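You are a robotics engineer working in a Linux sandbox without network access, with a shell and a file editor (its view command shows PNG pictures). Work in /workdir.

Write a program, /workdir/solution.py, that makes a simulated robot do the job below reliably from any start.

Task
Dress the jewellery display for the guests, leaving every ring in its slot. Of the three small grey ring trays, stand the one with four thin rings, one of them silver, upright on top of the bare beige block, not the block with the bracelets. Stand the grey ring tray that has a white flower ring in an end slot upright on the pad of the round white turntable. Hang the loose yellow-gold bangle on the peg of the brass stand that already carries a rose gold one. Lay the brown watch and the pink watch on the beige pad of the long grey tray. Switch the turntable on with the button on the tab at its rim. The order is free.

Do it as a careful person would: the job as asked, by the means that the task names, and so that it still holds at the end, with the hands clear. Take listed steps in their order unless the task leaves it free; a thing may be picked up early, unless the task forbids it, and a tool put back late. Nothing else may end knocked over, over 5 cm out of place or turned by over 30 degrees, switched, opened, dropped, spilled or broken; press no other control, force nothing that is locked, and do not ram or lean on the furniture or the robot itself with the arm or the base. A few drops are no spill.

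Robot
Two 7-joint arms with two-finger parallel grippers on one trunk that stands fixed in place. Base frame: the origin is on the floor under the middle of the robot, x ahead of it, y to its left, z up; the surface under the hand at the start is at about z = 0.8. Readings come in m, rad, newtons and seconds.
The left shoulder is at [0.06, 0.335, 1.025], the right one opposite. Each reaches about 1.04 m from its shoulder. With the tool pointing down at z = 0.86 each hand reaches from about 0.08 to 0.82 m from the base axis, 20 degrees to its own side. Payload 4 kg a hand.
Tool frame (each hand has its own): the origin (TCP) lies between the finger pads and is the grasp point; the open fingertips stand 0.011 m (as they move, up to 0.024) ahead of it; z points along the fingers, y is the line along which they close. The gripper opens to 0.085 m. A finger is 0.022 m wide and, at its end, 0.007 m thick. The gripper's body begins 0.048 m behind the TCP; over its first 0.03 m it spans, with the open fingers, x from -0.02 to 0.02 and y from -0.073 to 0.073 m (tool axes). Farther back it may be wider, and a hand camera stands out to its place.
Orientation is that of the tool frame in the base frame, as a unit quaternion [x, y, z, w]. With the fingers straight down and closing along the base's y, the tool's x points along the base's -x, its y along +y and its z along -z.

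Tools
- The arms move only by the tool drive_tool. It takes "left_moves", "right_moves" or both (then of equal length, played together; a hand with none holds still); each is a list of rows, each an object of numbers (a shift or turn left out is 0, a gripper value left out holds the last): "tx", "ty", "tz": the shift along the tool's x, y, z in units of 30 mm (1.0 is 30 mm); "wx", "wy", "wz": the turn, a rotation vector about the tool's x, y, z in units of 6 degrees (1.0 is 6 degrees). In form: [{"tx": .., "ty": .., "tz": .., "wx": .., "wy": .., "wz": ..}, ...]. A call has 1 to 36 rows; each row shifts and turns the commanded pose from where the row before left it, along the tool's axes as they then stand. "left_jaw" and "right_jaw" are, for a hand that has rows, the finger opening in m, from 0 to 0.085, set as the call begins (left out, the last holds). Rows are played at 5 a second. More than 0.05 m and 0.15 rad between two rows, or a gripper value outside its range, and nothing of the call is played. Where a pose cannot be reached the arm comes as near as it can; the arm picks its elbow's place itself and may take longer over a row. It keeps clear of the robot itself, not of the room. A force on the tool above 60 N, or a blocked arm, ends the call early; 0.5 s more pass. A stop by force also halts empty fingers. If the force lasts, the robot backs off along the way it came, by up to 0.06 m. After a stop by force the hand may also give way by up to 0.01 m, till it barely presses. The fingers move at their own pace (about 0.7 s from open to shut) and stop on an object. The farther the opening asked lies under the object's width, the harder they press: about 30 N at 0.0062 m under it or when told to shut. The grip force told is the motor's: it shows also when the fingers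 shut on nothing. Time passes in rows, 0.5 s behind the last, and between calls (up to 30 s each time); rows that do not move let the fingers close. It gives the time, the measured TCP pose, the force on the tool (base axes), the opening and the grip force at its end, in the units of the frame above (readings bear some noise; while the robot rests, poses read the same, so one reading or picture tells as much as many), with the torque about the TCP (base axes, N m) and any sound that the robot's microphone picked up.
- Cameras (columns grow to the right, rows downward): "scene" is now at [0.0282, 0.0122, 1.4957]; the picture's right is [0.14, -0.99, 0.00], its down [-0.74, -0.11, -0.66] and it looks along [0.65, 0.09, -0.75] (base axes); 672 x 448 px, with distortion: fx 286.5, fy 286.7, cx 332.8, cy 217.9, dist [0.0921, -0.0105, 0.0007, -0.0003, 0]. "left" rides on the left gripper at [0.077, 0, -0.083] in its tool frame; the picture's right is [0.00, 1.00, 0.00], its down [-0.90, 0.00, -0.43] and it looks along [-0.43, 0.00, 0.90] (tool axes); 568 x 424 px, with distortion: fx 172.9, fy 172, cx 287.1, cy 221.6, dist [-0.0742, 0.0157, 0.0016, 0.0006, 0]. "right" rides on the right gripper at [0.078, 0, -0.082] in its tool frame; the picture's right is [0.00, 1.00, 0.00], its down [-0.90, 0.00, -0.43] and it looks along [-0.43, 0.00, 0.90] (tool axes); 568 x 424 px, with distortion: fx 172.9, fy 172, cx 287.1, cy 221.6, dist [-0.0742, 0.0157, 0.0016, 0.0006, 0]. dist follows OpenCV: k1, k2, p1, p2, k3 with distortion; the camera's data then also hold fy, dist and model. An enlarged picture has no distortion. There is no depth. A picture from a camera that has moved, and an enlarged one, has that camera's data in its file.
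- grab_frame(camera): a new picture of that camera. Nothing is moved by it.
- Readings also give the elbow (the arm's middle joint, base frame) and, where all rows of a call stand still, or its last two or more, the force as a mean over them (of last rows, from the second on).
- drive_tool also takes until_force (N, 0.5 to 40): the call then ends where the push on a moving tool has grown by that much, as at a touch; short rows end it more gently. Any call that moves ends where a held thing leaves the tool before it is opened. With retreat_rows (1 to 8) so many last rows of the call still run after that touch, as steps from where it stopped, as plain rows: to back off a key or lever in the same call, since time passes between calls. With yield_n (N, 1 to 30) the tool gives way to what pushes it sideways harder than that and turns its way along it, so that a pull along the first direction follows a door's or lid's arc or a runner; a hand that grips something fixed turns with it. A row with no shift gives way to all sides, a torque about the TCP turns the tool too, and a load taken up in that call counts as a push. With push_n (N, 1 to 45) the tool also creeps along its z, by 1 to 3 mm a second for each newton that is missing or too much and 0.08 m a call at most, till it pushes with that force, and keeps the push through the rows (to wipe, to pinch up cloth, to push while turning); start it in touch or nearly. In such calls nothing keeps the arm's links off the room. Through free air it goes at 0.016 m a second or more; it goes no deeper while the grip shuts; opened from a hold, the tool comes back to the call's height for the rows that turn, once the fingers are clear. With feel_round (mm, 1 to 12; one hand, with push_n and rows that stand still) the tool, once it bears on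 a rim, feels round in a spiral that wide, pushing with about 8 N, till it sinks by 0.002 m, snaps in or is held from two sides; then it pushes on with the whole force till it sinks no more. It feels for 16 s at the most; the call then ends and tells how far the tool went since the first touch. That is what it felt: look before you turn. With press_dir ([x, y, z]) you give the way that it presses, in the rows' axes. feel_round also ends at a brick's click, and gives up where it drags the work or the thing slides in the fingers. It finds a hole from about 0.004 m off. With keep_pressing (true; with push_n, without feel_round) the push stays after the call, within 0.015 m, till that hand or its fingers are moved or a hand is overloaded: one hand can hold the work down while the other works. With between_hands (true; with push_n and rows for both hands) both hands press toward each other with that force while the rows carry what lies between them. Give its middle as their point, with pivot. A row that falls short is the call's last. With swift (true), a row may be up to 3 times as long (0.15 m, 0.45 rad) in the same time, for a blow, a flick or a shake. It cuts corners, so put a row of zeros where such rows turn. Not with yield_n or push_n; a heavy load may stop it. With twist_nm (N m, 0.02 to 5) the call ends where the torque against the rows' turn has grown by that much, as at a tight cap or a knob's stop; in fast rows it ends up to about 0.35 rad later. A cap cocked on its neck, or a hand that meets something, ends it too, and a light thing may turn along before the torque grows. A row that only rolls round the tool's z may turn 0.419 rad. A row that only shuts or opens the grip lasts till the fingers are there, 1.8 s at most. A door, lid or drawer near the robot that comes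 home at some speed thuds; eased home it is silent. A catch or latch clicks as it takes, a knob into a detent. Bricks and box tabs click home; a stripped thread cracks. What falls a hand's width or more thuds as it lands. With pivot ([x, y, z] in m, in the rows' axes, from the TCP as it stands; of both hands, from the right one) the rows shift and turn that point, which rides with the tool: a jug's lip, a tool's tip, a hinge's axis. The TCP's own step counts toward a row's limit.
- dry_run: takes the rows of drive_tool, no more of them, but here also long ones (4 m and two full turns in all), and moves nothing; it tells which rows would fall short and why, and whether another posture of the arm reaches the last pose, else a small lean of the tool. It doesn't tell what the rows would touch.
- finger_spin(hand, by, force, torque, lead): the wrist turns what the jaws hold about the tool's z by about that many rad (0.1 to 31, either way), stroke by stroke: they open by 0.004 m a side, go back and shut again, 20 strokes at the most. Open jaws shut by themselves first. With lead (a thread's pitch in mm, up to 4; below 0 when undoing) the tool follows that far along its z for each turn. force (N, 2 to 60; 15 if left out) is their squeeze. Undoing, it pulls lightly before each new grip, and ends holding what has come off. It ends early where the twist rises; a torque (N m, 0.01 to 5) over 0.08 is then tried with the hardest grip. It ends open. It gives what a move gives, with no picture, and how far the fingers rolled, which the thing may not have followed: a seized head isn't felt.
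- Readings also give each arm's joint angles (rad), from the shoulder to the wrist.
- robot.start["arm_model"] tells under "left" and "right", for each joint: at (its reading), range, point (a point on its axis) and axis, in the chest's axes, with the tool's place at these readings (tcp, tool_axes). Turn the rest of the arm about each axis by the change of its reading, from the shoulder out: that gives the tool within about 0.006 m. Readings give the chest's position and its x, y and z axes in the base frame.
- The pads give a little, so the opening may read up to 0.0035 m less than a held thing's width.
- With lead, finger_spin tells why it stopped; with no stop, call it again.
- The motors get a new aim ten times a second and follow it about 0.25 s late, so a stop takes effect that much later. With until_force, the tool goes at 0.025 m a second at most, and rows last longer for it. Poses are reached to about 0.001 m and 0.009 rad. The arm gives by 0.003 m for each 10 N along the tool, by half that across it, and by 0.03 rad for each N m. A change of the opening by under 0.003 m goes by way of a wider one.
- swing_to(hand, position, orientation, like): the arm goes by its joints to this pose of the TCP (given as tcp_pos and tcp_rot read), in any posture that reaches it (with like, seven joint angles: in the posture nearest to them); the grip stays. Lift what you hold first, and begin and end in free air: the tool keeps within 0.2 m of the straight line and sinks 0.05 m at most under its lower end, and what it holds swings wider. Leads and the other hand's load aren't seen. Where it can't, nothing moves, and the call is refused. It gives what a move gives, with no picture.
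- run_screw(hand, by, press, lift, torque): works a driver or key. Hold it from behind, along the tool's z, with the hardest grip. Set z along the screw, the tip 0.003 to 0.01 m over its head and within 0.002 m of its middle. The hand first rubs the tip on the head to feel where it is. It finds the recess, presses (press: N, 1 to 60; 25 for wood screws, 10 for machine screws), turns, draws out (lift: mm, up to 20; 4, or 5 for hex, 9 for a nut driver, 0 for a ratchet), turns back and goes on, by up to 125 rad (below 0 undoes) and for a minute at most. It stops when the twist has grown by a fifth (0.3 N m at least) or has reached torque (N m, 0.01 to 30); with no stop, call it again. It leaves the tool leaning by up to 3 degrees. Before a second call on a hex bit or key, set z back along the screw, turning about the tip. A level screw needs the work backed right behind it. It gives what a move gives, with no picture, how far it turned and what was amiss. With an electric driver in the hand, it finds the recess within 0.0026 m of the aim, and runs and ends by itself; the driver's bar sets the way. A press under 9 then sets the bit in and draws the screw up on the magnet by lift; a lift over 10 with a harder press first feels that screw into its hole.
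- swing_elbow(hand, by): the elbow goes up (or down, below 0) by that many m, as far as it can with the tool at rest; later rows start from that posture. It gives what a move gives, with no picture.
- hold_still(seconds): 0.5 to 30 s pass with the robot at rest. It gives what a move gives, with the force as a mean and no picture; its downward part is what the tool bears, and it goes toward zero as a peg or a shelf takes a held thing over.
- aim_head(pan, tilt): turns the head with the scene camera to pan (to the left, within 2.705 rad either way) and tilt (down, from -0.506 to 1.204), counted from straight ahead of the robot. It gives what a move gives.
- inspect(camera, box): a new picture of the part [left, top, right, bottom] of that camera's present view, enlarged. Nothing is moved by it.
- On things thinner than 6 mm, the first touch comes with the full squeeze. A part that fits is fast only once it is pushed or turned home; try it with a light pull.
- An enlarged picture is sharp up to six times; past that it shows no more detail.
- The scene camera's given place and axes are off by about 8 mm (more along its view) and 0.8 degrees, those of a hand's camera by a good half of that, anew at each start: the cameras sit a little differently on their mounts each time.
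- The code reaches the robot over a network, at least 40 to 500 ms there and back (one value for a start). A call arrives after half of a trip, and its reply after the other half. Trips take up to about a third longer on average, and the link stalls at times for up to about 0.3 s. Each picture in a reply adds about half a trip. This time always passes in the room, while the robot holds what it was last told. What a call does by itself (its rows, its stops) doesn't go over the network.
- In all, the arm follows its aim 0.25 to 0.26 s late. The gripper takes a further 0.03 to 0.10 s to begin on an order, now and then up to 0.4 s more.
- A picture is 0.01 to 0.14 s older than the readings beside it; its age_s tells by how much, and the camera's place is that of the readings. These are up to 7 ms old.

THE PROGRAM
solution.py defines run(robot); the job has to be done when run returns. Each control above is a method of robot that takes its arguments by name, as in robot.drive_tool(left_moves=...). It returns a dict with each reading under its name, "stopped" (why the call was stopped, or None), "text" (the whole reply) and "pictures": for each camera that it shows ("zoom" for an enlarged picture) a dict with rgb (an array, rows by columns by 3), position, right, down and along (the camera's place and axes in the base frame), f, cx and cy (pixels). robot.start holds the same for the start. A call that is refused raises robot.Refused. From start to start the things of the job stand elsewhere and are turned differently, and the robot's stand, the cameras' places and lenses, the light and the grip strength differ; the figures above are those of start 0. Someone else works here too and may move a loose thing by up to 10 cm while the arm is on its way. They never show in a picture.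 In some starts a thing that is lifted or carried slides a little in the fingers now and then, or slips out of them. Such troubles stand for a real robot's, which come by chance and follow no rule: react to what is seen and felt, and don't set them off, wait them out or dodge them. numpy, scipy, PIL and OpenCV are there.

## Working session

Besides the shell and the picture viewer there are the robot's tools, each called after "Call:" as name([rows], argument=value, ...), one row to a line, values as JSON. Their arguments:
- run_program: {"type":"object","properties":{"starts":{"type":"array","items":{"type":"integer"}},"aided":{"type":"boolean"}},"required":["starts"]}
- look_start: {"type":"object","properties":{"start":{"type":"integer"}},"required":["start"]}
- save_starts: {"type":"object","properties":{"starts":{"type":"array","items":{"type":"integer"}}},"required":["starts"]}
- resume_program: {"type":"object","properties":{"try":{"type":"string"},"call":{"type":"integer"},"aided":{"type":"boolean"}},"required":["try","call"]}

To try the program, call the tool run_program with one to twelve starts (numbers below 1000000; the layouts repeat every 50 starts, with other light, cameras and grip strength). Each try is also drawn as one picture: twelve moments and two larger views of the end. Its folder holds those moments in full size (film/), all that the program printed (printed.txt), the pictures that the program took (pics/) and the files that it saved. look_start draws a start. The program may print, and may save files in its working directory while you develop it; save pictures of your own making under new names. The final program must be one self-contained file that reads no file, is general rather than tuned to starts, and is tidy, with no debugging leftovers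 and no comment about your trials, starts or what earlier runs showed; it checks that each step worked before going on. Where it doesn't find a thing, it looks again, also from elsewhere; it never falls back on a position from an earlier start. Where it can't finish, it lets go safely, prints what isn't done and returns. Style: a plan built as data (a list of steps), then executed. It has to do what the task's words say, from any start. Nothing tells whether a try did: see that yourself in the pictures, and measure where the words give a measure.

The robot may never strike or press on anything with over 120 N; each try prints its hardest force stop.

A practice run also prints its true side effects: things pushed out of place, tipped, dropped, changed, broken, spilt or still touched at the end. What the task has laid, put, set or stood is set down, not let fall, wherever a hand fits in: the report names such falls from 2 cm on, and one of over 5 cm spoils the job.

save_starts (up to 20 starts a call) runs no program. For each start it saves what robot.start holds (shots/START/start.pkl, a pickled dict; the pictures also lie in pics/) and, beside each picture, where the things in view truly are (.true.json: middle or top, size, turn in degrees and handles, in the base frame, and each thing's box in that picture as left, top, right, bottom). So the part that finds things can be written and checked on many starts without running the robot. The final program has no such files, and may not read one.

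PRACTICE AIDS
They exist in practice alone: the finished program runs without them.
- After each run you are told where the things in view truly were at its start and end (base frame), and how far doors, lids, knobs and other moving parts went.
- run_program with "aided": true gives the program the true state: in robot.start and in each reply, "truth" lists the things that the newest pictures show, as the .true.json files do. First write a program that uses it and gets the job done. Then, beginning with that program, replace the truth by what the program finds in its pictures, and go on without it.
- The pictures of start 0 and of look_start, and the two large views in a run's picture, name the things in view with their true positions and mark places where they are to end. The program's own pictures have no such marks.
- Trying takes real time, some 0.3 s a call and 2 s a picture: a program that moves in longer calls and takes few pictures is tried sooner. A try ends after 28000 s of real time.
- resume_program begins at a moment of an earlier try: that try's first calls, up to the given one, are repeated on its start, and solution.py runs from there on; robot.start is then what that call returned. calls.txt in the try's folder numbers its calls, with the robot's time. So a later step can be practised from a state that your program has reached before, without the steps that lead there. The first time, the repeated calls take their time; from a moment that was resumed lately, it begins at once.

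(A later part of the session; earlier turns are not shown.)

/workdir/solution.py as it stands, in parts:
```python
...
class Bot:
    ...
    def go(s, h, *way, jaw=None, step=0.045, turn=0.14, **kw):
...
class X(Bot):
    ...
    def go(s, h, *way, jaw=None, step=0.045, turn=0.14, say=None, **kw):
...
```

Call:
resume_program(try="runs/003_start4", call=71, aided=true)

```text
start 4: the program ran to its end; ended at 162 s after 26 calls; force stops 0; side effects: watch tray is still touched; picture: runs/004_start4/film.png
truly, at the start (base frame, m): knot ring tray middle [0.733, -0.055, 0.811], turned 66.0 degrees; small block top top [0.37, 0.029, 0.852], turned -11.0 degrees; shell ring tray middle [0.619, 0.015, 0.811], turned 154.0 degrees; turntable pad top [0.399, -0.199, 0.834], turned -19.0 degrees; gold bangle middle [0.272, -0.409, 0.803], turned 98.0 degrees; bangle stand peg top [0.514, -0.431, 0.952], turned -141.0 degrees; brown watch middle [0.463, 0.385, 0.805], turned 177.0 degrees; watch tray pad top [0.813, 0.224, 0.832], turned -90.0 degrees; pink watch middle [0.281, 0.206, 0.805], turned 96.0 degrees; turntable switch middle [0.373, -0.276, 0.816], slid to -0.0 (shut 0.0, open 0.002); small display block middle [0.37, 0.029, 0.826], turned -13.0 degrees; bracelet display block middle [0.618, 0.168, 0.827], turned -90.0 degrees; turntable plate middle [0.399, -0.199, 0.831], turned to 0.0 degrees (shut 0.0, open 360.0); display turntable middle [0.395, -0.211, 0.813], turned -19.0 degrees; wreath ring tray middle [0.545, -0.075, 0.811], turned -91.0 degrees; round rose gold bangle middle [0.533, -0.454, 0.922], turned -141.0 degrees
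truly, at the end (base frame, m): knot ring tray middle [0.733, -0.055, 0.811], turned 66.0 degrees; small block top top [0.37, 0.029, 0.852], turned -11.0 degrees; shell ring tray middle [0.619, 0.015, 0.811], turned 154.0 degrees; turntable pad top [0.399, -0.199, 0.834], turned -19.0 degrees; gold bangle middle [0.272, -0.409, 0.803], turned 98.0 degrees; bangle stand peg top [0.514, -0.431, 0.952], turned -141.0 degrees; brown watch middle [0.465, 0.385, 0.805], turned 177.0 degrees; watch tray pad top [0.82, 0.222, 0.832], turned -90.0 degrees; pink watch middle [0.281, 0.206, 0.805], turned 96.0 degrees; turntable switch middle [0.373, -0.276, 0.816], slid to -0.0 (shut 0.0, open 0.002); grey watch tray middle [0.82, 0.222, 0.818], turned -90.0 degrees; bracelet display block middle [0.618, 0.168, 0.827], turned -90.0 degrees; green ring tray middle [0.882, 0.023, 0.811], turned 0.0 degrees; blue polishing cloth middle [1.021, 0.277, 0.801]; white ring dish middle [0.81, 0.46, 0.809], turned -90.0 degrees; wide silver cuff middle [0.915, 0.459, 0.807], turned -70.0 degrees
truly, parts that move: turntable switch slides from 0 (shut) to 2 (open) mm: -0 at the start, -0 to -0 on the way, -0 at the end; turntable plate turns from 0 (shut) to 360 (open) degrees: 0 at the start, 0 to 0 on the way, 0 at the end; cleaning drawer slides from 0 (shut) to 280 (open) mm: 0 at the start, 0 to 0 on the way, 0 at the end; scale tare key slides from 0 (shut) to 2 (open) mm: -0 at the start, -0 to -0 on the way, -0 at the end
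249, 0.8642] [-0.3, -0.3, 0.7] [0.02, 0.01, 0.01] 0.0 None {'name': 'watch tray pad', 'top': [0.813, 0.224, 0.832], 'size': [0.24, 0.112], 'yaw': -90.0}
8 [0.8133, 0.2247, 0.8633] [-0.3, 0.1, 0.3] [0.01, 0.02, 0.05] 0.0 None {'name': 'watch tray pad', 'top': [0.813, 0.224, 0.832], 'size': [0.24, 0.112], 'yaw': -90.0}
9 [0.8133, 0.2247, 0.8634] [-0.4, 0.7, -0.7] [-0.03, -0.01, -0.01] 0.0 None {'name': 'watch tray pad', 'top': [0.813, 0.224, 0.832], 'size': [0.24, 0.112], 'yaw': -90.0}
10 [0.8133, 0.2247, 0.8623] [0.4, -0.3, -0.2] [0.06, 0.0, 0.01] 0.0 None {'name': 'watch tray pad', 'top': [0.813, 0.224, 0.832], 'size': [0.24, 0.112], 'yaw': -90.0}
11 [0.8134, 0.2236, 0.8607] [-0.6, 0.6, 0.8] [0.0, 0.02, -0.01] 0.0 None {'name': 'watch tray pad', 'top': [0.813, 0.224, 0.832], 'size': [0.24, 0.112], 'yaw': -90.0}
12 [0.8134, 0.2236, 0.8608] [-0.4, -0.1, -0.8] [0.0, -0.01, 0.0] 0.0 None {'name': 'watch tray pad', 'top': [0.813, 0.224, 0.832], 'size': [0.24, 0.112], 'yaw': -90.0}
13 [0.8124, 0.2237, 0.8585] [-0.4, 0.1, 0.1] [-0.01, 0.0, -0.01] 0.0 None {'name': 'watch tray pad', 'top': [0.813, 0.224, 0.832], 'size': [0.24, 0.112], 'yaw': -90.0}
14 [0.8133, 0.2247, 0.8579] [0.1, 0.2, 0.4] [-0.02, 0.02, 0.0] 0.0 None {'name': 'watch tray pad', 'top': [0.813, 0.224, 0.832], 'size': [0.24, 0.112], 'yaw': -90.0}
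15 [0.8128, 0.2239, 0.8577] [0.3, 0.2, 2.2] [-0.04, 0.02, -0.02] 0.0 None {'name': 'watch tray pad', 'top': [0.814, 0.223, 0.832], 'size': [0.24, 0.112], 'yaw': -90.0}
16 [0.8123, 0.2242, 0.8577] [-1.1, 0.4, 4.1] [0.05, -0.03, 0.02] 0.0 None {'name': 'watch tray pad', 'top': [0.819, 0.222, 0.832], 'size': [0.24, 0.112], 'yaw': -90.0}
17 [0.8127, 0.2243, 0.8576] [-2.5, 0.5, 4.8] [0.04, 0.06, 0.02] 0.0 None {'name': 'watch tray pad', 'top': [0.82, 0.222, 0.832], 'size': [0.24, 0.112], 'yaw': -90.0}
18 [0.8126, 0.2243, 0.8577] [-1.1, -0.4, 5.6] [-0.03, 0.06, -0.02] 0.0 None {'name': 'watch tray pad', 'top': [0.819, 0.222, 0.832], 'size': [0.24, 0.112], 'yaw': -90.0}
19 [0.8126, 0.2243, 0.8576] [-1.1, -0.5, 5.5] [-0.03, 0.02, 0.01] 0.0 None {'name': 'watch tray pad', 'top': [0.819, 0.222, 0.832], 'size': [0.24, 0.112], 'yaw': -90.0}
20 [0.813, 0.2243, 0.8576] [-2.1, -1.1, 7.2] [0.0, 0.12, -0.02] 0.0 None {'name': 'watch tray pad', 'top': [0.82, 0.222, 0.832], 'size': [0.24, 0.112], 'yaw': -90.0}
21 [0.8131, 0.2242, 0.8576] [-2.9, 0.6, 7.5] [-0.04, 0.07, -0.01] 0.0 None {'name': 'watch tray pad', 'top': [0.82, 0.222, 0.832], 'size': [0.24, 0.112], 'yaw': -90.0}
```

```bash
cd /workdir
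mkdir -p src; cat > src/a_head.py <<'E'
"""Dresses the jewellery display: two ring trays, a bangle, two watches and the turntable's switch.

Poses are 4 x 4 matrices in the base frame. A thing's own frame lies in the middle of its
footprint, with z up and x along its long side (toward the tab or the peg's tip, if it has one).
"""
import itertools
import math
from collections import namedtuple

import cv2
import numpy as np
from scipy import ndimage, optimize
from scipy.spatial.transform import Rotation

Step = namedtuple("Step", "action thing target")

PLAN = [
    Step("lay", "brown watch", "long tray"),
    Step("lay", "pink watch", "long tray"),
    Step("hang", "gold bangle", "brass stand"),
    Step("stand", "thin ring tray", "bare block"),
    Step("stand", "flower ring tray", "turntable"),
    Step("switch on", "turntable", None),
]

TABLE = 0.8
SIDE = {"left": 1, "right": -1}
OPEN = 0.085


class Trouble(Exception):
    """Something did not go as it should."""


E
cat > src/b_geom.py <<'E'
# ---------------------------------------------------------------------------------- geometry

def shifted(x=0.0, y=0.0, z=0.0):
    pose = np.eye(4)
    pose[:3, 3] = x, y, z
    return pose


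def turned(axis, degrees):
    pose = np.eye(4)
    i, j = {"x": (1, 2), "y": (2, 0), "z": (0, 1)}[axis]
    pose[i, i] = pose[j, j] = math.cos(math.radians(degrees))
    pose[j, i] = math.sin(math.radians(degrees))
    pose[i, j] = -pose[j, i]
    return pose


def posed(position, rotation):
    pose = shifted(*position)
    pose[:3, :3] = rotation.as_matrix()
    return pose


def inverse(pose):
    return np.linalg.inv(pose)


def carried(poses, points):
    """Where points of a frame lie when it has this pose (or each of these poses)."""
    return points @ np.swapaxes(poses[..., :3, :3], -1, -2) + poses[..., None, :3, 3]


def unit(vectors):
    return vectors / (np.linalg.norm(vectors, axis=-1, keepdims=True) + 1e-12)


def apart(a, b):
    return float(np.linalg.norm(a[:3, 3] - b[:3, 3]))


def heading(pose):
    return math.degrees(math.atan2(pose[1, 0], pose[0, 0]))


def wrapped(degrees, period=360):
    return (degrees + period / 2) % period - period / 2


DOWN = turned("y", 180)


def tilt_and_yaw(tool):
    """A tool's orientation as a yaw about the vertical, followed by a tilt (a rotation vector)."""
    tilt = unit(np.cross([0, 0, -1], tool[:3, 2])) * math.acos(np.clip(-tool[2, 2], -1, 1))
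    return tilt, math.radians(heading(posed((0, 0, 0), Rotation.from_rotvec(-tilt)) @ tool @ DOWN))


def line(start, goal, step=0.04, turn=0.13, winding=0):
    """Tool poses on the straight way from start (left out) to goal, with extra full turns of yaw."""
    (tilt0, yaw0), (tilt1, yaw1) = tilt_and_yaw(start), tilt_and_yaw(goal)
    spin = wrapped(yaw1 - yaw0, 2 * math.pi) + 2 * math.pi * winding
    count = math.ceil(max(apart(start, goal) / step, (abs(spin) + np.linalg.norm(tilt1 - tilt0)) / turn, 1))
    share = np.arange(1, count + 1)[:, None] / count
    poses = np.tile(np.eye(4), (count, 1, 1))
    poses[:, :3, :3] = (Rotation.from_rotvec(tilt0 + share * (tilt1 - tilt0))
                        * Rotation.from_rotvec((yaw0 + share * spin) * [0, 0, 1])).as_matrix() @ DOWN[:3, :3]
    poses[:, :3, 3] = start[:3, 3] + share * (goal[:3, 3] - start[:3, 3])
    return poses


def through(poses, **pace):
    return np.concatenate([line(a, b, **pace) for a, b in zip(poses, poses[1:])])


class Solid(namedtuple("Solid", "length width top bottom x y rounding", defaults=(0, 0, 0, 0))):
    """An upright box with rounded corners, in the frame of the thing that it is part of."""

    def distance(self, points):
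        side = np.abs(points[..., :2] - (self.x, self.y)) - (self.length / 2, self.width / 2) + self.rounding
        side = np.linalg.norm(np.maximum(side, 0), axis=-1) + np.minimum(side.max(-1), 0) - self.rounding
        rise = np.maximum(points[..., 2] - self.top, self.bottom - points[..., 2])
        return np.hypot(np.maximum(side, 0), np.maximum(rise, 0)) + np.minimum(np.maximum(side, rise), 0)

    def skin(self, spacing):
        """Points on the surface."""
        spans = ((self.x - self.length / 2, self.length), (self.y - self.width / 2, self.width),
                 (self.bottom, self.top - self.bottom))
        axes = [np.linspace(low, low + size, math.ceil(size / spacing) + 1) for low, size in spans]
        points = np.stack(np.meshgrid(*axes), -1).reshape(-1, 3)
        if self.rounding:
            core = np.array([self.length, self.width]) / 2 - self.rounding
            nearest = np.clip(points[:, :2], (self.x, self.y) - core, (self.x, self.y) + core)
            outward = points[:, :2] - nearest
            points[:, :2] = nearest + unit(outward) * np.minimum(np.linalg.norm(outward, axis=1), self.rounding)[:, None]
        return points[self.distance(points) > -1e-4]


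def cylinder(diameter, top, bottom=0.0, x=0.0):
    return Solid(diameter, diameter, top, bottom, x, 0.0, diameter / 2)


def fingertip(gap):
    """How far the fingertips stand ahead of the TCP; they swing forward as they close."""
    return math.sqrt(0.0567 ** 2 - (gap / 2 - 0.0055) ** 2) - 0.0322


def hand_solids(gap):
    """The gripper, its camera and the wrist, in the tool frame: (solid, spacing of its skin)."""
    tip = fingertip(gap)
    layers = [(0.022, 0.008, 0.0, 0.018), (0.024, 0.015, 0.018, 0.030),
              (0.027, 0.022, 0.030, 0.042), (0.039, 0.032, 0.042, 0.060)]
    fingers = [(Solid(width, thick, tip - near, tip - far, 0, side * (gap + thick) / 2), 0.008)
               for width, thick, near, far in layers for side in (1, -1)]
    return fingers + [(Solid(0.04, 0.122 + 0.28 * gap, -0.048, -0.095), 0.012),
                      (Solid(0.076, 0.09, -0.065, -0.14, 0, 0, 0.03), 0.015),
                      (Solid(0.06, 0.095, -0.075, -0.145, 0.065), 0.015),
                      (cylinder(0.1, -0.14, -0.36), 0.03)]


def hand_skin(gap):
    return np.concatenate([solid.skin(spacing) for solid, spacing in hand_solids(gap)])


E
cat > src/c_things.py <<'E'
# ------------------------------------------------------------------------ the things' shapes

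PEG_HEIGHT, PEG_TIP, PEG_RADIUS, POST, ROSE_BANGLE = 0.148, 0.06, 0.004, -0.03, -0.012
BANGLE_RADII, BANGLE_HEIGHT, BANGLE_BAND = (0.0325, 0.0275), 0.006, 0.003
BUTTON = (0.0806, 0.0, 0.017)
TOP = {"bare block": 0.052, "turntable": 0.034, "long tray": 0.031}

SOLIDS = {
    "ring tray": [Solid(0.098, 0.045, 0.021), Solid(0.078, 0.022, 0.032, 0.021)],
    "watch": [cylinder(0.04, 0.0105), Solid(0.235, 0.02, 0.006)],
    "gold bangle": [Solid(0.065, 0.055, BANGLE_HEIGHT, rounding=0.027)],
    "bare block": [Solid(0.073, 0.073, TOP["bare block"])],
    "bracelet block": [Solid(0.1, 0.097, 0.055)],
    "plinth": [Solid(0.13, 0.092, 0.021)],
    "long tray": [Solid(0.274, 0.118, TOP["long tray"]),
                  Solid(0.015, 0.12, 0.034, x=0.13), Solid(0.015, 0.12, 0.034, x=-0.13)],
    "turntable": [cylinder(0.136, TOP["turntable"]), Solid(0.03, 0.03, BUTTON[2], x=0.077)],
    "brass stand": [cylinder(0.1, 0.008), cylinder(0.01, 0.155, x=POST),
                    Solid(PEG_TIP - POST, 2 * PEG_RADIUS, PEG_HEIGHT + PEG_RADIUS, PEG_HEIGHT - PEG_RADIUS,
                          (PEG_TIP + POST) / 2),
                    Solid(0.006, 0.036, 0.155, 0.089, ROSE_BANGLE), Solid(0.006, 0.063, 0.144, 0.1, ROSE_BANGLE)],
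}


def kind_of(name):
    return next(kind for kind in SOLIDS if kind in name)


def oval(radii, z, count=48):
    angles = np.arange(count) * 2 * math.pi / count
    return np.stack([radii[0] * np.cos(angles), radii[1] * np.sin(angles), np.full(count, z)], 1)


def skin_of(name):
    if name == "gold bangle":
        inside = np.subtract(BANGLE_RADII, BANGLE_BAND)
        return np.concatenate([oval(radii, z) for radii in (BANGLE_RADII, inside) for z in (0, BANGLE_HEIGHT)])
    return np.concatenate([solid.skin(0.012) for solid in SOLIDS[kind_of(name)]])


def clearance(points, places, without=()):
    """The least distance from these points to the things, whose poses are given by name."""
    points = points.reshape(-1, 3)
    points = points[points[:, 2] < TABLE + 0.21]
    least = 0.05
    for name, place in places.items():
        near = points[np.abs(points[:, :2] - place[:2, 3]).max(1) < 0.2]
        if name not in without and len(near):
            near = carried(inverse(place), near)
            least = min(least, *(solid.distance(near).min() for solid in SOLIDS[kind_of(name)]))
    return least


E
cat > src/d_arm.py <<'E'
# ---------------------------------------------------------------------------------- the arms

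class Arm:
    """One arm with its gripper: what it reads, what it can reach, and its moves."""

    ELBOW_OUT = math.radians(35)

    def __init__(self, robot, readings, hand):
        self.robot, self.readings, self.hand, self.side = robot, readings, hand, SIDE[hand]
        model = robot.start["arm_model"][hand]
        joints = np.array(model["point"])
        self.shoulder = robot.start["chest position"] + joints[1] @ np.array(robot.start["chest axes"])
        self.upper_arm, self.forearm, self.wrist = np.linalg.norm(
            [joints[3] - joints[1], joints[5] - joints[3], model["tcp"] - joints[5]], axis=1)

    @property
    def tool(self):
        return posed(self.read("tcp_pos"), Rotation.from_quat(self.read("tcp_rot")))

    @property
    def gap(self):
        return self.read("finger_gap")

    def read(self, name):
        return self.readings[f"{self.hand}_{name}"]

    def posture(self, tools):
        """With the elbow up and a little out: the stretch, the wrist's bend and the wrist's roll."""
        fingers = tools[..., :3, 2]
        reach = tools[..., :3, 3] - self.wrist * fingers - self.shoulder
        stretch = np.linalg.norm(reach, axis=-1, keepdims=True)
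        ahead = reach / stretch
        left = unit(np.cross([0, 0, 1], ahead))
        bulge = math.cos(self.ELBOW_OUT) * np.cross(ahead, left) + self.side * math.sin(self.ELBOW_OUT) * left
        along = (stretch ** 2 + self.upper_arm ** 2 - self.forearm ** 2) / (2 * stretch)
        elbow = along * ahead + np.sqrt(np.maximum(self.upper_arm ** 2 - along ** 2, 0)) * bulge
        forearm = unit(reach - elbow)
        hinge = np.cross(forearm, fingers)
        roll = np.arctan2((hinge * tools[..., :3, 0]).sum(-1), -(hinge * tools[..., :3, 1]).sum(-1))
        return stretch[..., 0], np.arccos(np.clip((forearm * fingers).sum(-1), -1, 1)), self.side * roll

    def reaches(self, tools):
        stretch, bend, roll = self.posture(tools)
        return ((0.27 < stretch) & (stretch < self.upper_arm + self.forearm - 0.009)
                & (0.35 < bend) & (bend < 1.98) & (np.abs(roll) < 2.95))

    def can_follow(self, path):
        """Whether every pose is in reach and the wrist's roll stays off its stop between them."""
        return bool(self.reaches(path).all() and (np.abs(np.diff(self.posture(path)[2])) < 1).all())

    def rows(self, path):
        steps = inverse(np.concatenate([[self.tool], path[:-1]])) @ path
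        numbers = np.hstack([steps[:, :3, 3] / 0.03, Rotation.from_matrix(steps[:, :3, :3]).as_rotvec(degrees=True) / 6])
        return [dict(zip(("tx", "ty", "tz", "wx", "wy", "wz"), row)) for row in numbers.tolist()]

    def rehearse(self, path):
        """Whether the robot itself finds the path in reach from where the tool is."""
        few = path[np.unique(np.linspace(0, len(path) - 1, 36).round().astype(int))]
        try:
            return "fall short" not in self.robot.dry_run(**{f"{self.hand}_moves": self.rows(few)})["text"]
        except self.robot.Refused:
            return False

    def drive(self, rows, gap=None, **options):
        if gap is not None:
            options[f"{self.hand}_jaw"] = float(np.clip(gap, 0, OPEN))
        reply = self.robot.drive_tool(**{f"{self.hand}_moves": rows}, **options)
        self.readings.update(reply)
        return not reply["stopped"]

    def follow(self, path, **options):
        """Moves along the path; False if something stopped the arm."""
        rows = self.rows(np.asarray(path))
        size = math.ceil(len(rows) / math.ceil(len(rows) / 36))
        return all(self.drive(rows[i:i + size], **options) for i in range(0, len(rows), size))

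    def move(self, goal, step=0.02, **options):
        return self.follow(line(self.tool, goal, step, 0.1), **options)

    def feel_to(self, goal, step=0.004, force=3.0):
        """Moves slowly; False if it touched something on the way."""
        return self.move(goal, step, until_force=force)

    def set_gap(self, gap):
        self.drive([{"tx": 0.0}] * 4, gap)


E
cat > dev/build.sh <<'E'
#!/bin/bash
# usage: build.sh [extra files appended]
cd /workdir; cat src/[a-z]_*.py "$@" > solution.py; python3 -m py_compile solution.py && wc -l solution.py
E
chmod +x dev/build.sh; dev/build.sh; python3 - <<'E'
import sys,pickle,re,types; sys.path.insert(0,'/workdir')
from solution import *
st=pickle.load(open('/workdir/shots/4/start.pkl','rb'))
rb=types.SimpleNamespace(start=st)
data=[('left',[0.4424,0.1252,1.0534],st['left_joint angles']),('right',st['right_tcp_pos'],st['right_joint angles']),
('left',[0.3496,0.6009,1.1518],[-1.494, 0.803, -1.906, 1.271, 0.853, 2.018, 3.058]),('left',[0.4204, 0.0261, 0.9525],[0.024, 0.843, -1.314, 1.536, 0.826, 1.405, 1.744]),
('right',[0.3209, -0.4105, 0.9033],[-1.328, 0.838, -1.7, 2.22, 0.892, 1.237, 2.318]),('right',[0.5636, -0.4293, 1.0529],[-0.759, 0.876, -1.461, 1.147, 0.888, 1.759, 2.726])]
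for h,p,q in data:
    A=Arm(rb,dict(st),h); print(h,q,np.round(A.posture(shifted(*p)@DOWN),2),np.round(A.posture(shifted(*p)@turned('z',90*A.side)@DOWN),2))
print(A.upper_arm,A.forearm,A.wrist,len(hand_skin(0.06)),[round(fingertip(g),4) for g in (0,0.04,0.06,0.085)],len(skin_of('watch')),len(skin_of('ring tray')))
E
```

```text
297 solution.py
left [0.087, 0.361, -0.581, 1.456, 0.199, 1.384, 2.466] [ 0.55  1.48 -2.19] [ 0.55  1.48 -0.62]
right [-0.325, 0.229, -0.869, 1.375, 0.175, 1.614, 2.618] [ 0.57  1.69 -2.35] [ 0.57  1.69 -0.78]
left [-1.494, 0.803, -1.906, 1.271, 0.853, 2.018, 3.058] [0.59 1.73 2.81] [ 0.59  1.73 -1.9 ]
left [0.024, 0.843, -1.314, 1.536, 0.826, 1.405, 1.744] [ 0.53  1.26 -1.93] [ 0.53  1.26 -0.36]
right [-1.328, 0.838, -1.7, 2.22, 0.892, 1.237, 2.318] [ 0.33  0.95 -2.65] [ 0.33  0.95 -1.08]
right [-0.759, 0.876, -1.461, 1.147, 0.888, 1.759, 2.726] [ 0.62  1.56 -2.96] [ 0.62  1.56 -1.38]
0.42081125222598315 0.31451583425958063 0.3095000646203487 1206 [0.0242, 0.0226, 0.0189, 0.0108] 176 174
```

```bash
cd /workdir; python3 - <<'E'
import re
s=open('src/d_arm.py').read()
s=s.replace("-1, 1)), self.side * roll","-1, 1)), -self.side * roll")
open('src/d_arm.py','w').write(s)
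s=open('src/b_geom.py').read()
s=s.replace('''    def skin(self, spacing):''','''    def hides(self, eye, points, margin):
        """Which of the points it hides from the eye, when it is grown by the margin."""
        middle = np.array([self.x, self.y, (self.top + self.bottom) / 2])
        half = np.array([self.length, self.width, self.top - self.bottom]) / 2 + margin
        rays = points - eye + 1e-12
        a, b = (middle - half - eye) / rays, (middle + half - eye) / rays
        enter, leave = np.minimum(a, b).max(1), np.maximum(a, b).min(1)
        return (enter < leave) & (enter > 0) & (enter < 1)

    def skin(self, spacing):''')
s=s.replace('''def hand_solids(gap):
    """The gripper, its camera and the wrist, in the tool frame: (solid, spacing of its skin)."""''','''def gripper_solids(gap):
    """The fingers and the palm, in the tool frame."""''')
a=s.index("    fingers = [(Solid(width")
s=s[:a]+'''    return [Solid(width, thick, tip - near, tip - far, 0, side * (gap + thick) / 2)
            for width, thick, near, far in layers for side in (1, -1)] + [Solid(0.04, 0.122 + 0.28 * gap, -0.048, -0.095)]


def hand_skin(gap):
    """Points on the gripper, its body, its camera and the wrist, in the tool frame."""
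    return np.concatenate([solid.skin(0.01) for solid in gripper_solids(gap)]
                          + [Solid(0.076, 0.09, -0.065, -0.14, 0, 0, 0.03).skin(0.015),
                             Solid(0.06, 0.095, -0.075, -0.145, 0.065).skin(0.015),
                             cylinder(0.1, -0.14, -0.36).skin(0.03)])


'''
s=s.replace("def hand_skin(gap):","@functools.lru_cache(64)\ndef hand_skin(gap):")
open('src/b_geom.py','w').write(s)
s=open('src/a_head.py').read()
s=s.replace("import itertools","import functools\nimport itertools")
open('src/a_head.py','w').write(s)
s=open('src/c_things.py').read()
s=s.replace("def skin_of(name):","@functools.lru_cache(None)\ndef skin_of(name):")
open('src/c_things.py','w').write(s)
E
cat > src/e_plan.py <<'E'
# --------------------------------------------------------- grips, ways to put down, and routes

Grip = namedtuple("Grip", "cost tool held width opening")
Way = namedtuple("Way", "cost poses")
Choice = namedtuple("Choice", "arm grip way")


def pinch(width, height, bite, yaw, lean, tilt=0.0, along=0.0):
    """The tool's pose in a thing's frame for a grip across it, with the lowest fingertip corner at this height.

    The tool leans about its closing line (camera up if positive) and tilts that line. The grip
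    point is where the fingertips' edge has risen by the bite, or else the middle of that edge.
    """
    tool = turned("z", yaw) @ turned("x", tilt) @ DOWN @ turned("y", lean)
    tip = fingertip(width)
    offset = max(0.0, 0.011 - bite / (abs(math.sin(math.radians(lean))) + 1e-9))
    point = carried(tool, np.array([[-math.copysign(offset, lean), 0, tip]]))[0]
    corners = np.array([[x, y, tip] for x in (-0.011, 0.011) for y in (-width / 2 - 0.012, width / 2 + 0.012)])
    return shifted(along - point[0], -point[1], height - carried(tool, corners)[:, 2].min()) @ tool


def tray_grips():
    for flip, lean, tilt, along, room in itertools.product(
            (0, 180), range(-30, 41, 10), (0, 5, -5, 10, -10), (0, 0.013, -0.013, 0.026, -0.026), (0.016, 0.008)):
        cost = abs(lean - 2) + 6 * abs(tilt) + 1200 * abs(along) + 2500 * (0.016 - room)
        yield Grip(cost, pinch(0.045, 0.004, 0.008, flip, lean, tilt, along),
                   pinch(0.045, 0.004, 0.008, flip, lean, 0, along), 0.045, 0.045 + room)


def watch_grips():
    for flip, skew, lean, room in itertools.product((0, 180), range(-24, 25, 12), range(-30, 41, 10), (0.016, 0.008)):
        tool = pinch(0.04, 0.0017, 0.002, flip + skew, lean)
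        yield Grip(abs(lean - 2) + abs(skew) + 2500 * (0.016 - room), tool, tool, 0.04, 0.04 + room)


def bangle_grips():
    for quarter, skew, lean in itertools.product(range(4), (0, 12, -12), (50, 40, 30, 20, 0)):
        width = 2 * BANGLE_RADII[1 - quarter % 2]
        tool = pinch(width, 0.0008, 0.0015, 90 * quarter + skew, lean)
        yield Grip(abs(lean - 42) + 2 * abs(skew) + 15 * (quarter % 2), tool, tool, width, width + 0.012)


@functools.lru_cache(None)
def grips_for(kind):
    return list({"ring tray": tray_grips, "watch": watch_grips, "gold bangle": bangle_grips}[kind]())


def from_above(cost, pose):
    return Way(cost, np.array([shifted(z=0.035) @ pose, shifted(z=0.01) @ pose, pose]))


def ways_to_stand(target, place):
    """Upright in the middle of the target's top."""
    return [from_above(0, place @ shifted(z=TOP[target] + 0.0005) @ turned("z", yaw)) for yaw in range(0, 360, 45)]


def ways_to_lay(target, place):
    """Lengthwise in one of two lanes of the pad, the far one first; rolled a little if the reach needs it."""
    far = math.copysign(1, place[0, 1])
    return [from_above(cost + 7 * abs(roll),
                       place @ shifted(0, far * lane, TOP[target] + 0.001 + 0.031 * math.sin(math.radians(abs(roll))))
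                       @ turned("x", roll) @ turned("z", flip))
            for (lane, cost), roll, flip in itertools.product(
                ((0.027, 0), (0.021, 20), (-0.03, 400), (-0.035, 420)), range(-24, 25, 4), (0, 180))]


@functools.lru_cache(None)
def ways_onto_peg():
    """In the stand's frame: before the peg's tip, along the peg, and down until the bangle nearly hangs."""
    ways = []
    for side, swing, slant, roll in itertools.product((0, 180), (0, 15, -15), range(-45, 46, 15), range(0, 360, 15)):
        ring = turned("z", side + swing) @ turned("y", 90 + slant) @ turned("z", roll) @ shifted(z=-BANGLE_HEIGHT / 2)
        points = carried(ring, skin_of("gold bangle"))
        crest = points[(np.abs(points[:, 1]) < PEG_RADIUS + 0.001) & (points[:, 2] > 0)]
        x = max(0.02 - crest[:, 0].mean() / 2, ROSE_BANGLE + 0.011 - points[:, 0].min())
        sag = crest[:, 2].min() - PEG_RADIUS - 0.002
        if x + crest[:, 0].mean() < PEG_TIP - 0.025:
            stops = ((PEG_TIP + 0.02 - points[:, 0].min(), 0), (x, 0), (x, sag))
            ways.append(Way(1.5 * abs(slant) + 1.5 * abs(swing),
                            np.array([shifted(along, 0, PEG_HEIGHT - down) @ ring for along, down in stops])))
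    return ways


def ways_to_hang(target, place):
    return [Way(way.cost, place @ way.poses) for way in ways_onto_peg()]


WAYS = {"stand": ways_to_stand, "lay": ways_to_lay, "hang": ways_to_hang}


def backed_off(tool):
    """Where the tool waits before a grip and goes after letting go."""
    return shifted(z=0.015) @ tool @ shifted(z=-0.035)


def awkwardness(arm, tools):
    """A cost for tool poses that lean, tilt their closing line or strain the arm."""
    stretch, bend, roll = arm.posture(tools)
    lean = np.degrees(np.arccos(np.clip(-tools[..., 2, 2], -1, 1)))
    return (0.5 * lean + 2 * np.maximum(lean - 45, 0) + 40 * np.abs(tools[..., 2, 1])
            + 600 * np.maximum(stretch - 0.68, 0) + 40 * np.maximum(np.abs(roll) - 2.2, 0)
            + 80 * np.maximum(0.7 - bend, 0) + 40 * stretch)


class Planner:
    """Finds grips, ways and routes that are in reach and clear of the things where they were last seen."""

    def __init__(self, places):
        self.places = places

    def hand_fits(self, tools, gap, margin, without=()):
        skin = hand_skin(round(gap, 3))
        points = carried(tools, skin)
        return (points[..., skin[:, 2] < -0.045, 2].min() > TABLE + 0.03
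                and clearance(points, self.places, without) > margin)

    def grip_fits(self, thing, grip):
        tool = self.places[thing] @ grip.tool
        return self.hand_fits(line(backed_off(tool), tool, 0.015), grip.opening, 0.004, [thing])

    def way_fits(self, step, grip, way):
        tools = way.poses @ grip.held
        path = through(tools, step=0.015)
        skip = [step.thing] if step.action == "hang" else [step.thing, step.target]
        return (self.hand_fits(line(backed_off(tools[-1]), tools[-1], 0.015), grip.width + 0.007, 0.004, skip)
                and self.hand_fits(path, grip.width, 0.004, skip)
                and clearance(carried(path @ inverse(grip.held), skin_of(step.thing)), self.places,
                              [step.thing, step.target]) > 0.005)

    def route(self, arm, start, goal, gap, thing=None, held=None):
        """Tool poses from start to goal over the things, or None. A load travels low, an empty hand high."""
        skin, frame, pace = hand_skin(round(gap, 3)), np.eye(4), {}
        if thing:
            skin = np.concatenate([skin, carried(inverse(held), skin_of(thing))])
            pace = {"step": 0.025, "turn": 0.1}
            if thing != "gold bangle":
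                frame = DOWN @ held
        for floor in (0.04, 0.07, 0.1, 0.13, 0.175) if thing else (0.18, 0.13, 0.1, 0.07):
            ends = [shifted(z=max(0.0, TABLE + floor - carried(end, skin)[:, 2].min())) @ end for end in (start, goal)]
            a, b = ends @ inverse(frame)
            turn_first, turn_last = b.copy(), a.copy()
            turn_first[:3, 3], turn_last[:3, 3] = a[:3, 3], b[:3, 3]
            for winding, (c, d) in itertools.product((0, 1, -1), ((a, b), (a, turn_first), (turn_last, b))):
                legs = [line(a, c, **pace), line(c, d, winding=winding, **pace), line(d, b, **pace)]
                middle = np.concatenate(legs) @ frame
                path = np.concatenate([line(start, ends[0], **pace), middle, line(ends[1], goal, **pace)])
                if not arm.can_follow(path):
                    continue
                points = carried(middle, skin)
                if (points[..., 2].min() > TABLE + floor - 0.015 and clearance(points, self.places, [thing]) > 0.014
                        and clearance(carried(path, skin), self.places, [thing]) > 0.002):
                    return path
        return None

    def choices(self, step, arms, grips, holding=False):
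        """Arms, grips and ways that can do the step, the easiest first."""
        ways = WAYS[step.action](step.target, self.places[step.target])
        puts = np.array([way.poses for way in ways])[None, :, [0, -1]] @ np.array([g.held for g in grips])[:, None, None]
        costs = []
        for arm in arms:
            picks = np.array([arm.tool if holding else self.places[step.thing] @ grip.tool for grip in grips])
            cost = np.add.outer([grip.cost for grip in grips], [way.cost for way in ways])
            cost = cost + awkwardness(arm, picks)[:, None] + awkwardness(arm, puts).mean(-1)
            cost += 8 * np.abs(arm.posture(picks)[2][:, None] - arm.posture(puts[:, :, 0])[2])
            cost[~arm.reaches(puts).all(-1)] = np.inf
            if not holding:
                cost[~(arm.reaches(picks) & arm.reaches(shifted(z=0.05) @ picks))] = np.inf
            costs.append(cost)
        costs = np.array(costs)
        grip_fits = functools.lru_cache(None)(lambda g: holding or self.grip_fits(step.thing, grips[g]))
        tries = 0
        for a, g, w in zip(*np.unravel_index(np.argsort(costs, axis=None), costs.shape)):
            if np.isinf(costs[a, g, w]) or tries > 1500:
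                return
            if not grip_fits(g):
                continue
            tries += 1
            arm, grip, way = arms[a], grips[g], ways[w]
            start = arm.tool if holding else shifted(z=0.03) @ self.places[step.thing] @ grip.tool
            if (self.way_fits(step, grip, way) and arm.reaches(backed_off(puts[g, w, -1]))
                    and self.route(arm, start, puts[g, w, 0], grip.width, step.thing, grip.held) is not None):
                yield Choice(arm, grip, way)


E
cat > dev/truth.py <<'E'


def truth_places(things):
    P = {}
    names = {'knot ring tray': 'thin ring tray', 'shell ring tray': 'flower ring tray', 'wreath ring tray': 'third ring tray',
             'green ring tray': 'green ring tray', 'pink ring tray': 'pink ring tray', 'brown watch': 'brown watch', 'pink watch': 'pink watch',
             'gold bangle': 'gold bangle', 'small block top': 'bare block', 'turntable pad': 'turntable', 'bangle stand peg': 'brass stand',
             'watch tray pad': 'long tray', 'bracelet display block': 'bracelet block', 'grey bangle plinth': 'plinth'}
    T = {t['name']: t for t in things}
    for n, t in T.items():
        if n not in names: continue
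        c = t.get('centre') or t['top']; yaw = t['yaw']; m = names[n]
        if 'ring tray' in m: P[m] = shifted(c[0], c[1], c[2] - 0.0105) @ turned('z', yaw + 90)
        elif 'watch' in m: P[m] = shifted(c[0], c[1], c[2] - 0.005) @ turned('z', yaw)
        elif m == 'gold bangle': P[m] = shifted(c[0], c[1], c[2] - 0.003) @ turned('z', yaw)
        elif m == 'turntable':
            if 'turntable switch' in T:
                s = T['turntable switch']['centre']; yaw = math.degrees(math.atan2(s[1] - c[1], s[0] - c[0])) + 90
            P[m] = shifted(c[0], c[1], c[2] - 0.034) @ turned('z', yaw - 90)
        elif m == 'brass stand': P[m] = shifted(c[0], c[1], c[2] - 0.152) @ turned('z', yaw - 90) @ shifted(-0.018)
        elif m == 'long tray': P[m] = shifted(c[0], c[1], c[2] - 0.031) @ turned('z', yaw)
        elif m == 'bare block': P[m] = shifted(c[0], c[1], c[2] - 0.052) @ turned('z', yaw)
        else: P[m] = shifted(c[0], c[1], 0.801) @ turned('z', yaw)
    return P
E
cat > dev/test_plan.py <<'E'
import sys,pickle,json,types,time; sys.path.insert(0,'/workdir')
exec(open('/workdir/solution.py').read()); exec(open('/workdir/dev/truth.py').read())
def describe(c,P,step):
    g=c.grip; t=c.way.poses[-1]@g.held; pk=P[step.thing]@g.tool
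    inc=lambda t: math.degrees(math.acos(min(1,-t[2,2])))
    return f"{c.arm.hand[0]} g{g.cost:.0f} w{c.way.cost:.0f} pick lean {inc(pk):.0f} tilt {math.degrees(math.asin(pk[2,1])):.0f} put lean {inc(t):.0f} tilt {math.degrees(math.asin(t[2,1])):.0f} st {c.arm.posture(t)[0]:.2f}"
for s in map(int,sys.argv[1:]):
    st=pickle.load(open(f'/workdir/shots/{s}/start.pkl','rb'))
    things=sum((json.load(open(f'/workdir/shots/{s}/pics/000_{c}.true.json'))['things'] for c in ('scene','left','right')),[])
    P=truth_places(things)
    if 'brass stand' not in P: print(s,'no stand'); continue
    rb=types.SimpleNamespace(start=st); arms=[Arm(rb,dict(st),h) for h in SIDE]; pl=Planner(P)
    out=[]
    for step in PLAN[:-1]:
        t0=time.time(); c=next(pl.choices(step,arms,grips_for(kind_of(step.thing))),None)
        out.append(step.thing[:5]+': '+(describe(c,P,step) if c else 'NONE')+f' {time.time()-t0:.0f}s')
        if c: P[step.thing]=c.way.poses[-1]
    print(s,' | '.join(out))
E
dev/build.sh; python3 dev/test_plan.py $(seq 0 19)
```

```text
493 solution.py
0 brown: l g56 w28 pick lean 30 tilt 0 put lean 32 tilt 4 st 0.71 0s | pink : l g24 w428 pick lean 10 tilt 0 put lean 12 tilt 4 st 0.70 5s | gold : r g2 w22 pick lean 40 tilt 0 put lean 35 tilt 0 st 0.48 1s | thin : l g2 w0 pick lean 0 tilt 0 put lean 0 tilt 0 st 0.46 0s | flowe: l g2 w0 pick lean 0 tilt 0 put lean 0 tilt 0 st 0.57 0s
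1 brown: l g62 w0 pick lean 40 tilt 0 put lean 40 tilt 0 st 0.70 0s | pink : l g32 w400 pick lean 10 tilt 0 put lean 10 tilt 0 st 0.71 11s | gold : r g2 w0 pick lean 40 tilt 0 put lean 50 tilt 0 st 0.67 1s | thin : l g2 w0 pick lean 0 tilt 0 put lean 0 tilt 0 st 0.51 0s | flowe: r g8 w0 pick lean 10 tilt 0 put lean 10 tilt 0 st 0.28 0s
2 brown: l g20 w84 pick lean 10 tilt 0 put lean 17 tilt -12 st 0.71 0s | pink : l g36 w420 pick lean 10 tilt 0 put lean 10 tilt 0 st 0.70 5s | gold : NONE 10s | thin : l g8 w0 pick lean 10 tilt 0 put lean 10 tilt 0 st 0.38 0s | flowe: r g2 w0 pick lean 0 tilt 0 put lean 0 tilt 0 st 0.40 0s
3 brown: l g62 w0 pick lean 40 tilt 0 put lean 40 tilt 0 st 0.71 0s | pink : l g2 w456 pick lean 0 tilt 0 put lean 8 tilt -8 st 0.70 11s | gold : l g2 w22 pick lean 40 tilt 0 put lean 43 tilt 29 st 0.72 1s | thin : l g2 w0 pick lean 0 tilt 0 put lean 0 tilt 0 st 0.48 0s | flowe: r g2 w0 pick lean 0 tilt 0 put lean 0 tilt 0 st 0.37 0s
4 brown: l g56 w20 pick lean 30 tilt 0 put lean 30 tilt 0 st 0.72 0s | pink : l g2 w476 pick lean 0 tilt 0 put lean 8 tilt -8 st 0.70 10s | gold : r g2 w0 pick lean 40 tilt 0 put lean 50 tilt 0 st 0.33 1s | thin : r g8 w0 pick lean 10 tilt 0 put lean 10 tilt 0 st 0.45 0s | flowe: r g2 w0 pick lean 0 tilt 0 put lean 0 tilt 0 st 0.39 0s
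5 brown: l g20 w84 pick lean 10 tilt 0 put lean 17 tilt 12 st 0.71 1s | pink : l g2 w428 pick lean 0 tilt 0 put lean 4 tilt -4 st 0.71 13s | gold : r g2 w68 pick lean 40 tilt 0 put lean 5 tilt 0 st 0.54 4s | thin : l g8 w0 pick lean 10 tilt 0 put lean 10 tilt 0 st 0.42 0s | flowe: l g18 w0 pick lean 0 tilt 0 put lean 0 tilt 0 st 0.61 1s
6 brown: l g52 w28 pick lean 30 tilt 0 put lean 32 tilt -4 st 0.72 0s | pink : l g46 w420 pick lean 20 tilt 0 put lean 20 tilt 0 st 0.70 5s | gold : l g8 w0 pick lean 50 tilt 0 put lean 40 tilt 0 st 0.61 1s | thin : l g38 w0 pick lean 11 tilt -5 put lean 10 tilt 0 st 0.31 0s | flowe: l g2 w0 pick lean 0 tilt 0 put lean 0 tilt 0 st 0.53 0s
7 brown: l g56 w84 pick lean 30 tilt 0 put lean 36 tilt 11 st 0.71 0s | pink : l g56 w420 pick lean 30 tilt 0 put lean 30 tilt 0 st 0.71 5s | gold : r g2 w0 pick lean 40 tilt 0 put lean 50 tilt 0 st 0.42 1s | thin : l g8 w0 pick lean 10 tilt 0 put lean 10 tilt 0 st 0.49 0s | flowe: r g28 w0 pick lean 30 tilt 0 put lean 30 tilt 0 st 0.45 0s
8 brown: l g46 w0 pick lean 20 tilt 0 put lean 20 tilt 0 st 0.71 0s | pink : NONE 20s | gold : r g2 w22 pick lean 40 tilt 0 put lean 35 tilt 0 st 0.62 2s | thin : l g2 w0 pick lean 0 tilt 0 put lean 0 tilt 0 st 0.44 0s | flowe: r g2 w0 pick lean 0 tilt 0 put lean 0 tilt 0 st 0.37 0s
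9 brown: l g56 w28 pick lean 30 tilt 0 put lean 32 tilt -4 st 0.71 0s | pink : NONE 20s | gold : r g2 w22 pick lean 40 tilt 0 put lean 35 tilt 0 st 0.34 1s | thin : l g2 w0 pick lean 0 tilt 0 put lean 0 tilt 0 st 0.32 0s | flowe: l g2 w0 pick lean 0 tilt 0 put lean 0 tilt 0 st 0.47 0s
10 brown: l g62 w56 pick lean 40 tilt 0 put lean 44 tilt -7 st 0.71 0s | pink : l g62 w400 pick lean 40 tilt 0 put lean 40 tilt 0 st 0.69 8s | gold : r g17 w22 pick lean 40 tilt 0 put lean 35 tilt 0 st 0.55 1s | thin : l g2 w0 pick lean 0 tilt 0 put lean 0 tilt 0 st 0.48 0s | flowe: r g2 w0 pick lean 0 tilt 0 put lean 0 tilt 0 st 0.39 0s
11 brown: l g32 w0 pick lean 10 tilt 0 put lean 10 tilt 0 st 0.72 0s | pink : NONE 17s | gold : r g2 w45 pick lean 40 tilt 0 put lean 20 tilt 0 st 0.62 1s | thin : r g8 w0 pick lean 10 tilt 0 put lean 10 tilt 0 st 0.44 0s | flowe: r g2 w0 pick lean 0 tilt 0 put lean 0 tilt 0 st 0.40 0s
12 brown: l g62 w0 pick lean 40 tilt 0 put lean 40 tilt 0 st 0.72 0s | pink : NONE 20s | gold : r g12 w22 pick lean 30 tilt 0 put lean 45 tilt 0 st 0.55 2s | thin : l g8 w0 pick lean 10 tilt 0 put lean 10 tilt 0 st 0.39 0s | flowe: l g2 w0 pick lean 0 tilt 0 put lean 0 tilt 0 st 0.54 0s
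13 brown: l g42 w132 pick lean 20 tilt 0 put lean 30 tilt -15 st 0.72 1s | pink : l g32 w484 pick lean 10 tilt 0 put lean 18 tilt -11 st 0.71 2s | gold : r g2 w22 pick lean 40 tilt 0 put lean 35 tilt 0 st 0.38 1s | thin : r g28 w0 pick lean 30 tilt 0 put lean 30 tilt 0 st 0.42 0s | flowe: r g8 w0 pick lean 10 tilt 0 put lean 10 tilt 0 st 0.36 0s
14 brown: l g56 w0 pick lean 30 tilt 0 put lean 30 tilt 0 st 0.72 0s | pink : l g36 w400 pick lean 10 tilt 0 put lean 10 tilt 0 st 0.71 5s | gold : r g2 w0 pick lean 40 tilt 0 put lean 50 tilt 0 st 0.62 1s | thin : r g18 w0 pick lean 20 tilt 0 put lean 20 tilt 0 st 0.39 0s | flowe: r g2 w0 pick lean 0 tilt 0 put lean 0 tilt 0 st 0.36 0s
15 brown: l g20 w84 pick lean 10 tilt 0 put lean 17 tilt -12 st 0.71 0s | pink : l g46 w420 pick lean 20 tilt 0 put lean 20 tilt 0 st 0.69 5s | gold : l g2 w0 pick lean 40 tilt 0 put lean 50 tilt 0 st 0.70 1s | thin : l g2 w0 pick lean 0 tilt 0 put lean 0 tilt 0 st 0.41 0s | flowe: r g2 w0 pick lean 0 tilt 0 put lean 0 tilt 0 st 0.38 0s
16 brown: l g56 w48 pick lean 30 tilt 0 put lean 32 tilt -4 st 0.72 0s | pink : l g2 w476 pick lean 0 tilt 0 put lean 8 tilt -8 st 0.71 9s | gold : r g2 w0 pick lean 40 tilt 0 put lean 50 tilt 0 st 0.28 0s | thin : l g8 w0 pick lean 10 tilt 0 put lean 10 tilt 0 st 0.40 0s | flowe: l g8 w0 pick lean 10 tilt 0 put lean 10 tilt 0 st 0.67 0s
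17 brown: l g62 w0 pick lean 40 tilt 0 put lean 40 tilt 0 st 0.70 0s | pink : l g32 w400 pick lean 10 tilt 0 put lean 10 tilt 0 st 0.72 11s | gold : r g2 w0 pick lean 40 tilt 0 put lean 50 tilt 0 st 0.53 1s | thin : r g8 w0 pick lean 10 tilt 0 put lean 10 tilt 0 st 0.41 0s | flowe: r g2 w0 pick lean 0 tilt 0 put lean 0 tilt 0 st 0.35 0s
18 brown: l g42 w0 pick lean 20 tilt 0 put lean 20 tilt 0 st 0.71 0s | pink : l g8 w400 pick lean 10 tilt 0 put lean 10 tilt 0 st 0.70 24s | gold : r g12 w68 pick lean 30 tilt 0 put lean 15 tilt 0 st 0.61 2s | thin : l g2 w0 pick lean 0 tilt 0 put lean 0 tilt 0 st 0.42 0s | flowe: r g2 w0 pick lean 0 tilt 0 put lean 0 tilt 0 st 0.34 0s
19 no stand
```

```bash
cd /workdir; python3 - <<'E'
s=open('src/e_plan.py').read()
s=s.replace('''        ways = WAYS[step.action](step.target, self.places[step.target])
''','''        ways = [way for way in WAYS[step.action](step.target, self.places[step.target]) if self.has_room(step, way)]
        if not ways:
            return
''')
a=s.index("    def way_fits"); b=s.index("    def route")
s=s[:a]+'''    def has_room(self, step, way):
        return clearance(carried(way.poses, skin_of(step.thing)), self.places, [step.thing, step.target]) > 0.005

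    def way_fits(self, step, grip, way):
        tools = way.poses @ grip.held
        skip = [step.thing] if step.action == "hang" else [step.thing, step.target]
        return (self.hand_fits(line(backed_off(tools[-1]), tools[-1], 0.015), grip.width + 0.007, 0.004, skip)
                and self.hand_fits(through(tools, step=0.015), grip.width, 0.004, skip))

'''+s[b:]
s=s.replace("+ 80 * np.maximum(0.7 - bend, 0) + 40 * stretch)","+ 80 * np.maximum(0.7 - bend, 0) + 40 * stretch + 300 * np.maximum(-arm.side * tools[..., 1, 3] - 0.1, 0))")
open('src/e_plan.py','w').write(s)
E
dev/build.sh; python3 dev/test_plan.py 2 8 9 11 12 18 3 6| cut -c1-250; python3 - <<'E'
import json
for s in range(19):
    things=sum((json.load(open(f'/workdir/shots/{s}/pics/000_{c}.true.json'))['things'] for c in ('scene','left','right')),[])
    t=[t for t in things if t['name']=='bangle stand peg'][0]; print(s,t['top'][:2],t['yaw']-90,end='; ')
E
```

```text
495 solution.py
2 brown: l g20 w84 pick lean 10 tilt 0 put lean 17 tilt -12 st 0.71 1s | pink : l g36 w420 pick lean 10 tilt 0 put lean 10 tilt 0 st 0.70 1s | gold : NONE 13s | thin : l g8 w0 pick lean 10 tilt 0 put lean 10 tilt 0 st 0.38 0s | flowe: r g2 w0 pick le
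8 brown: l g46 w0 pick lean 20 tilt 0 put lean 20 tilt 0 st 0.71 0s | pink : l g8 w400 pick lean 10 tilt 0 put lean 10 tilt 0 st 0.71 0s | gold : r g2 w22 pick lean 40 tilt 0 put lean 35 tilt 0 st 0.62 2s | thin : l g2 w0 pick lean 0 tilt 0 put lean 
9 brown: l g56 w28 pick lean 30 tilt 0 put lean 32 tilt -4 st 0.71 0s | pink : l g2 w428 pick lean 0 tilt 0 put lean 4 tilt -4 st 0.71 0s | gold : r g2 w22 pick lean 40 tilt 0 put lean 35 tilt 0 st 0.34 1s | thin : l g2 w0 pick lean 0 tilt 0 put lean
11 brown: l g32 w0 pick lean 10 tilt 0 put lean 10 tilt 0 st 0.72 1s | pink : l g2 w400 pick lean 0 tilt 0 put lean 0 tilt 0 st 0.70 1s | gold : r g2 w45 pick lean 40 tilt 0 put lean 20 tilt 0 st 0.62 2s | thin : r g8 w0 pick lean 10 tilt 0 put lean 
12 brown: l g62 w0 pick lean 40 tilt 0 put lean 40 tilt 0 st 0.72 0s | pink : l g2 w428 pick lean 0 tilt 0 put lean 4 tilt -4 st 0.71 0s | gold : r g12 w22 pick lean 30 tilt 0 put lean 45 tilt 0 st 0.55 2s | thin : l g8 w0 pick lean 10 tilt 0 put lea
18 brown: l g42 w0 pick lean 20 tilt 0 put lean 20 tilt 0 st 0.71 0s | pink : l g8 w400 pick lean 10 tilt 0 put lean 10 tilt 0 st 0.70 1s | gold : r g12 w68 pick lean 30 tilt 0 put lean 15 tilt 0 st 0.61 2s | thin : l g2 w0 pick lean 0 tilt 0 put lea
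3 brown: l g62 w0 pick lean 40 tilt 0 put lean 40 tilt 0 st 0.71 0s | pink : l g2 w456 pick lean 0 tilt 0 put lean 8 tilt -8 st 0.70 1s | gold : r g2 w22 pick lean 40 tilt 0 put lean 43 tilt 29 st 0.65 2s | thin : l g2 w0 pick lean 0 tilt 0 put lean 
6 brown: l g52 w28 pick lean 30 tilt 0 put lean 32 tilt -4 st 0.72 1s | pink : l g46 w420 pick lean 20 tilt 0 put lean 20 tilt 0 st 0.70 1s | gold : r g2 w22 pick lean 40 tilt 0 put lean 37 tilt 14 st 0.53 4s | thin : l g38 w0 pick lean 11 tilt -5 pu
0 [0.41, -0.259] 89.0; 1 [0.644, -0.359] -88.0; 2 [0.854, -0.274] 19.0; 3 [0.721, -0.283] 86.0; 4 [0.514, -0.431] -231.0; 5 [0.497, -0.353] -2.0; 6 [0.481, -0.246] 78.0; 7 [0.557, -0.542] -248.0; 8 [0.476, -0.521] -82.0; 9 [0.55, -0.328] -193.0; 10 [0.472, -0.571] 58.0; 11 [0.553, -0.369] 48.0; 12 [0.457, -0.504] -103.0; 13 [0.6, -0.302] -185.0; 14 [0.519, -0.259] -59.0; 15 [0.336, -0.467] -206.0; 16 [0.449, -0.414] -232.0; 17 [0.424, -0.392] -78.0; 18 [0.522, -0.458] -56.0; 
```

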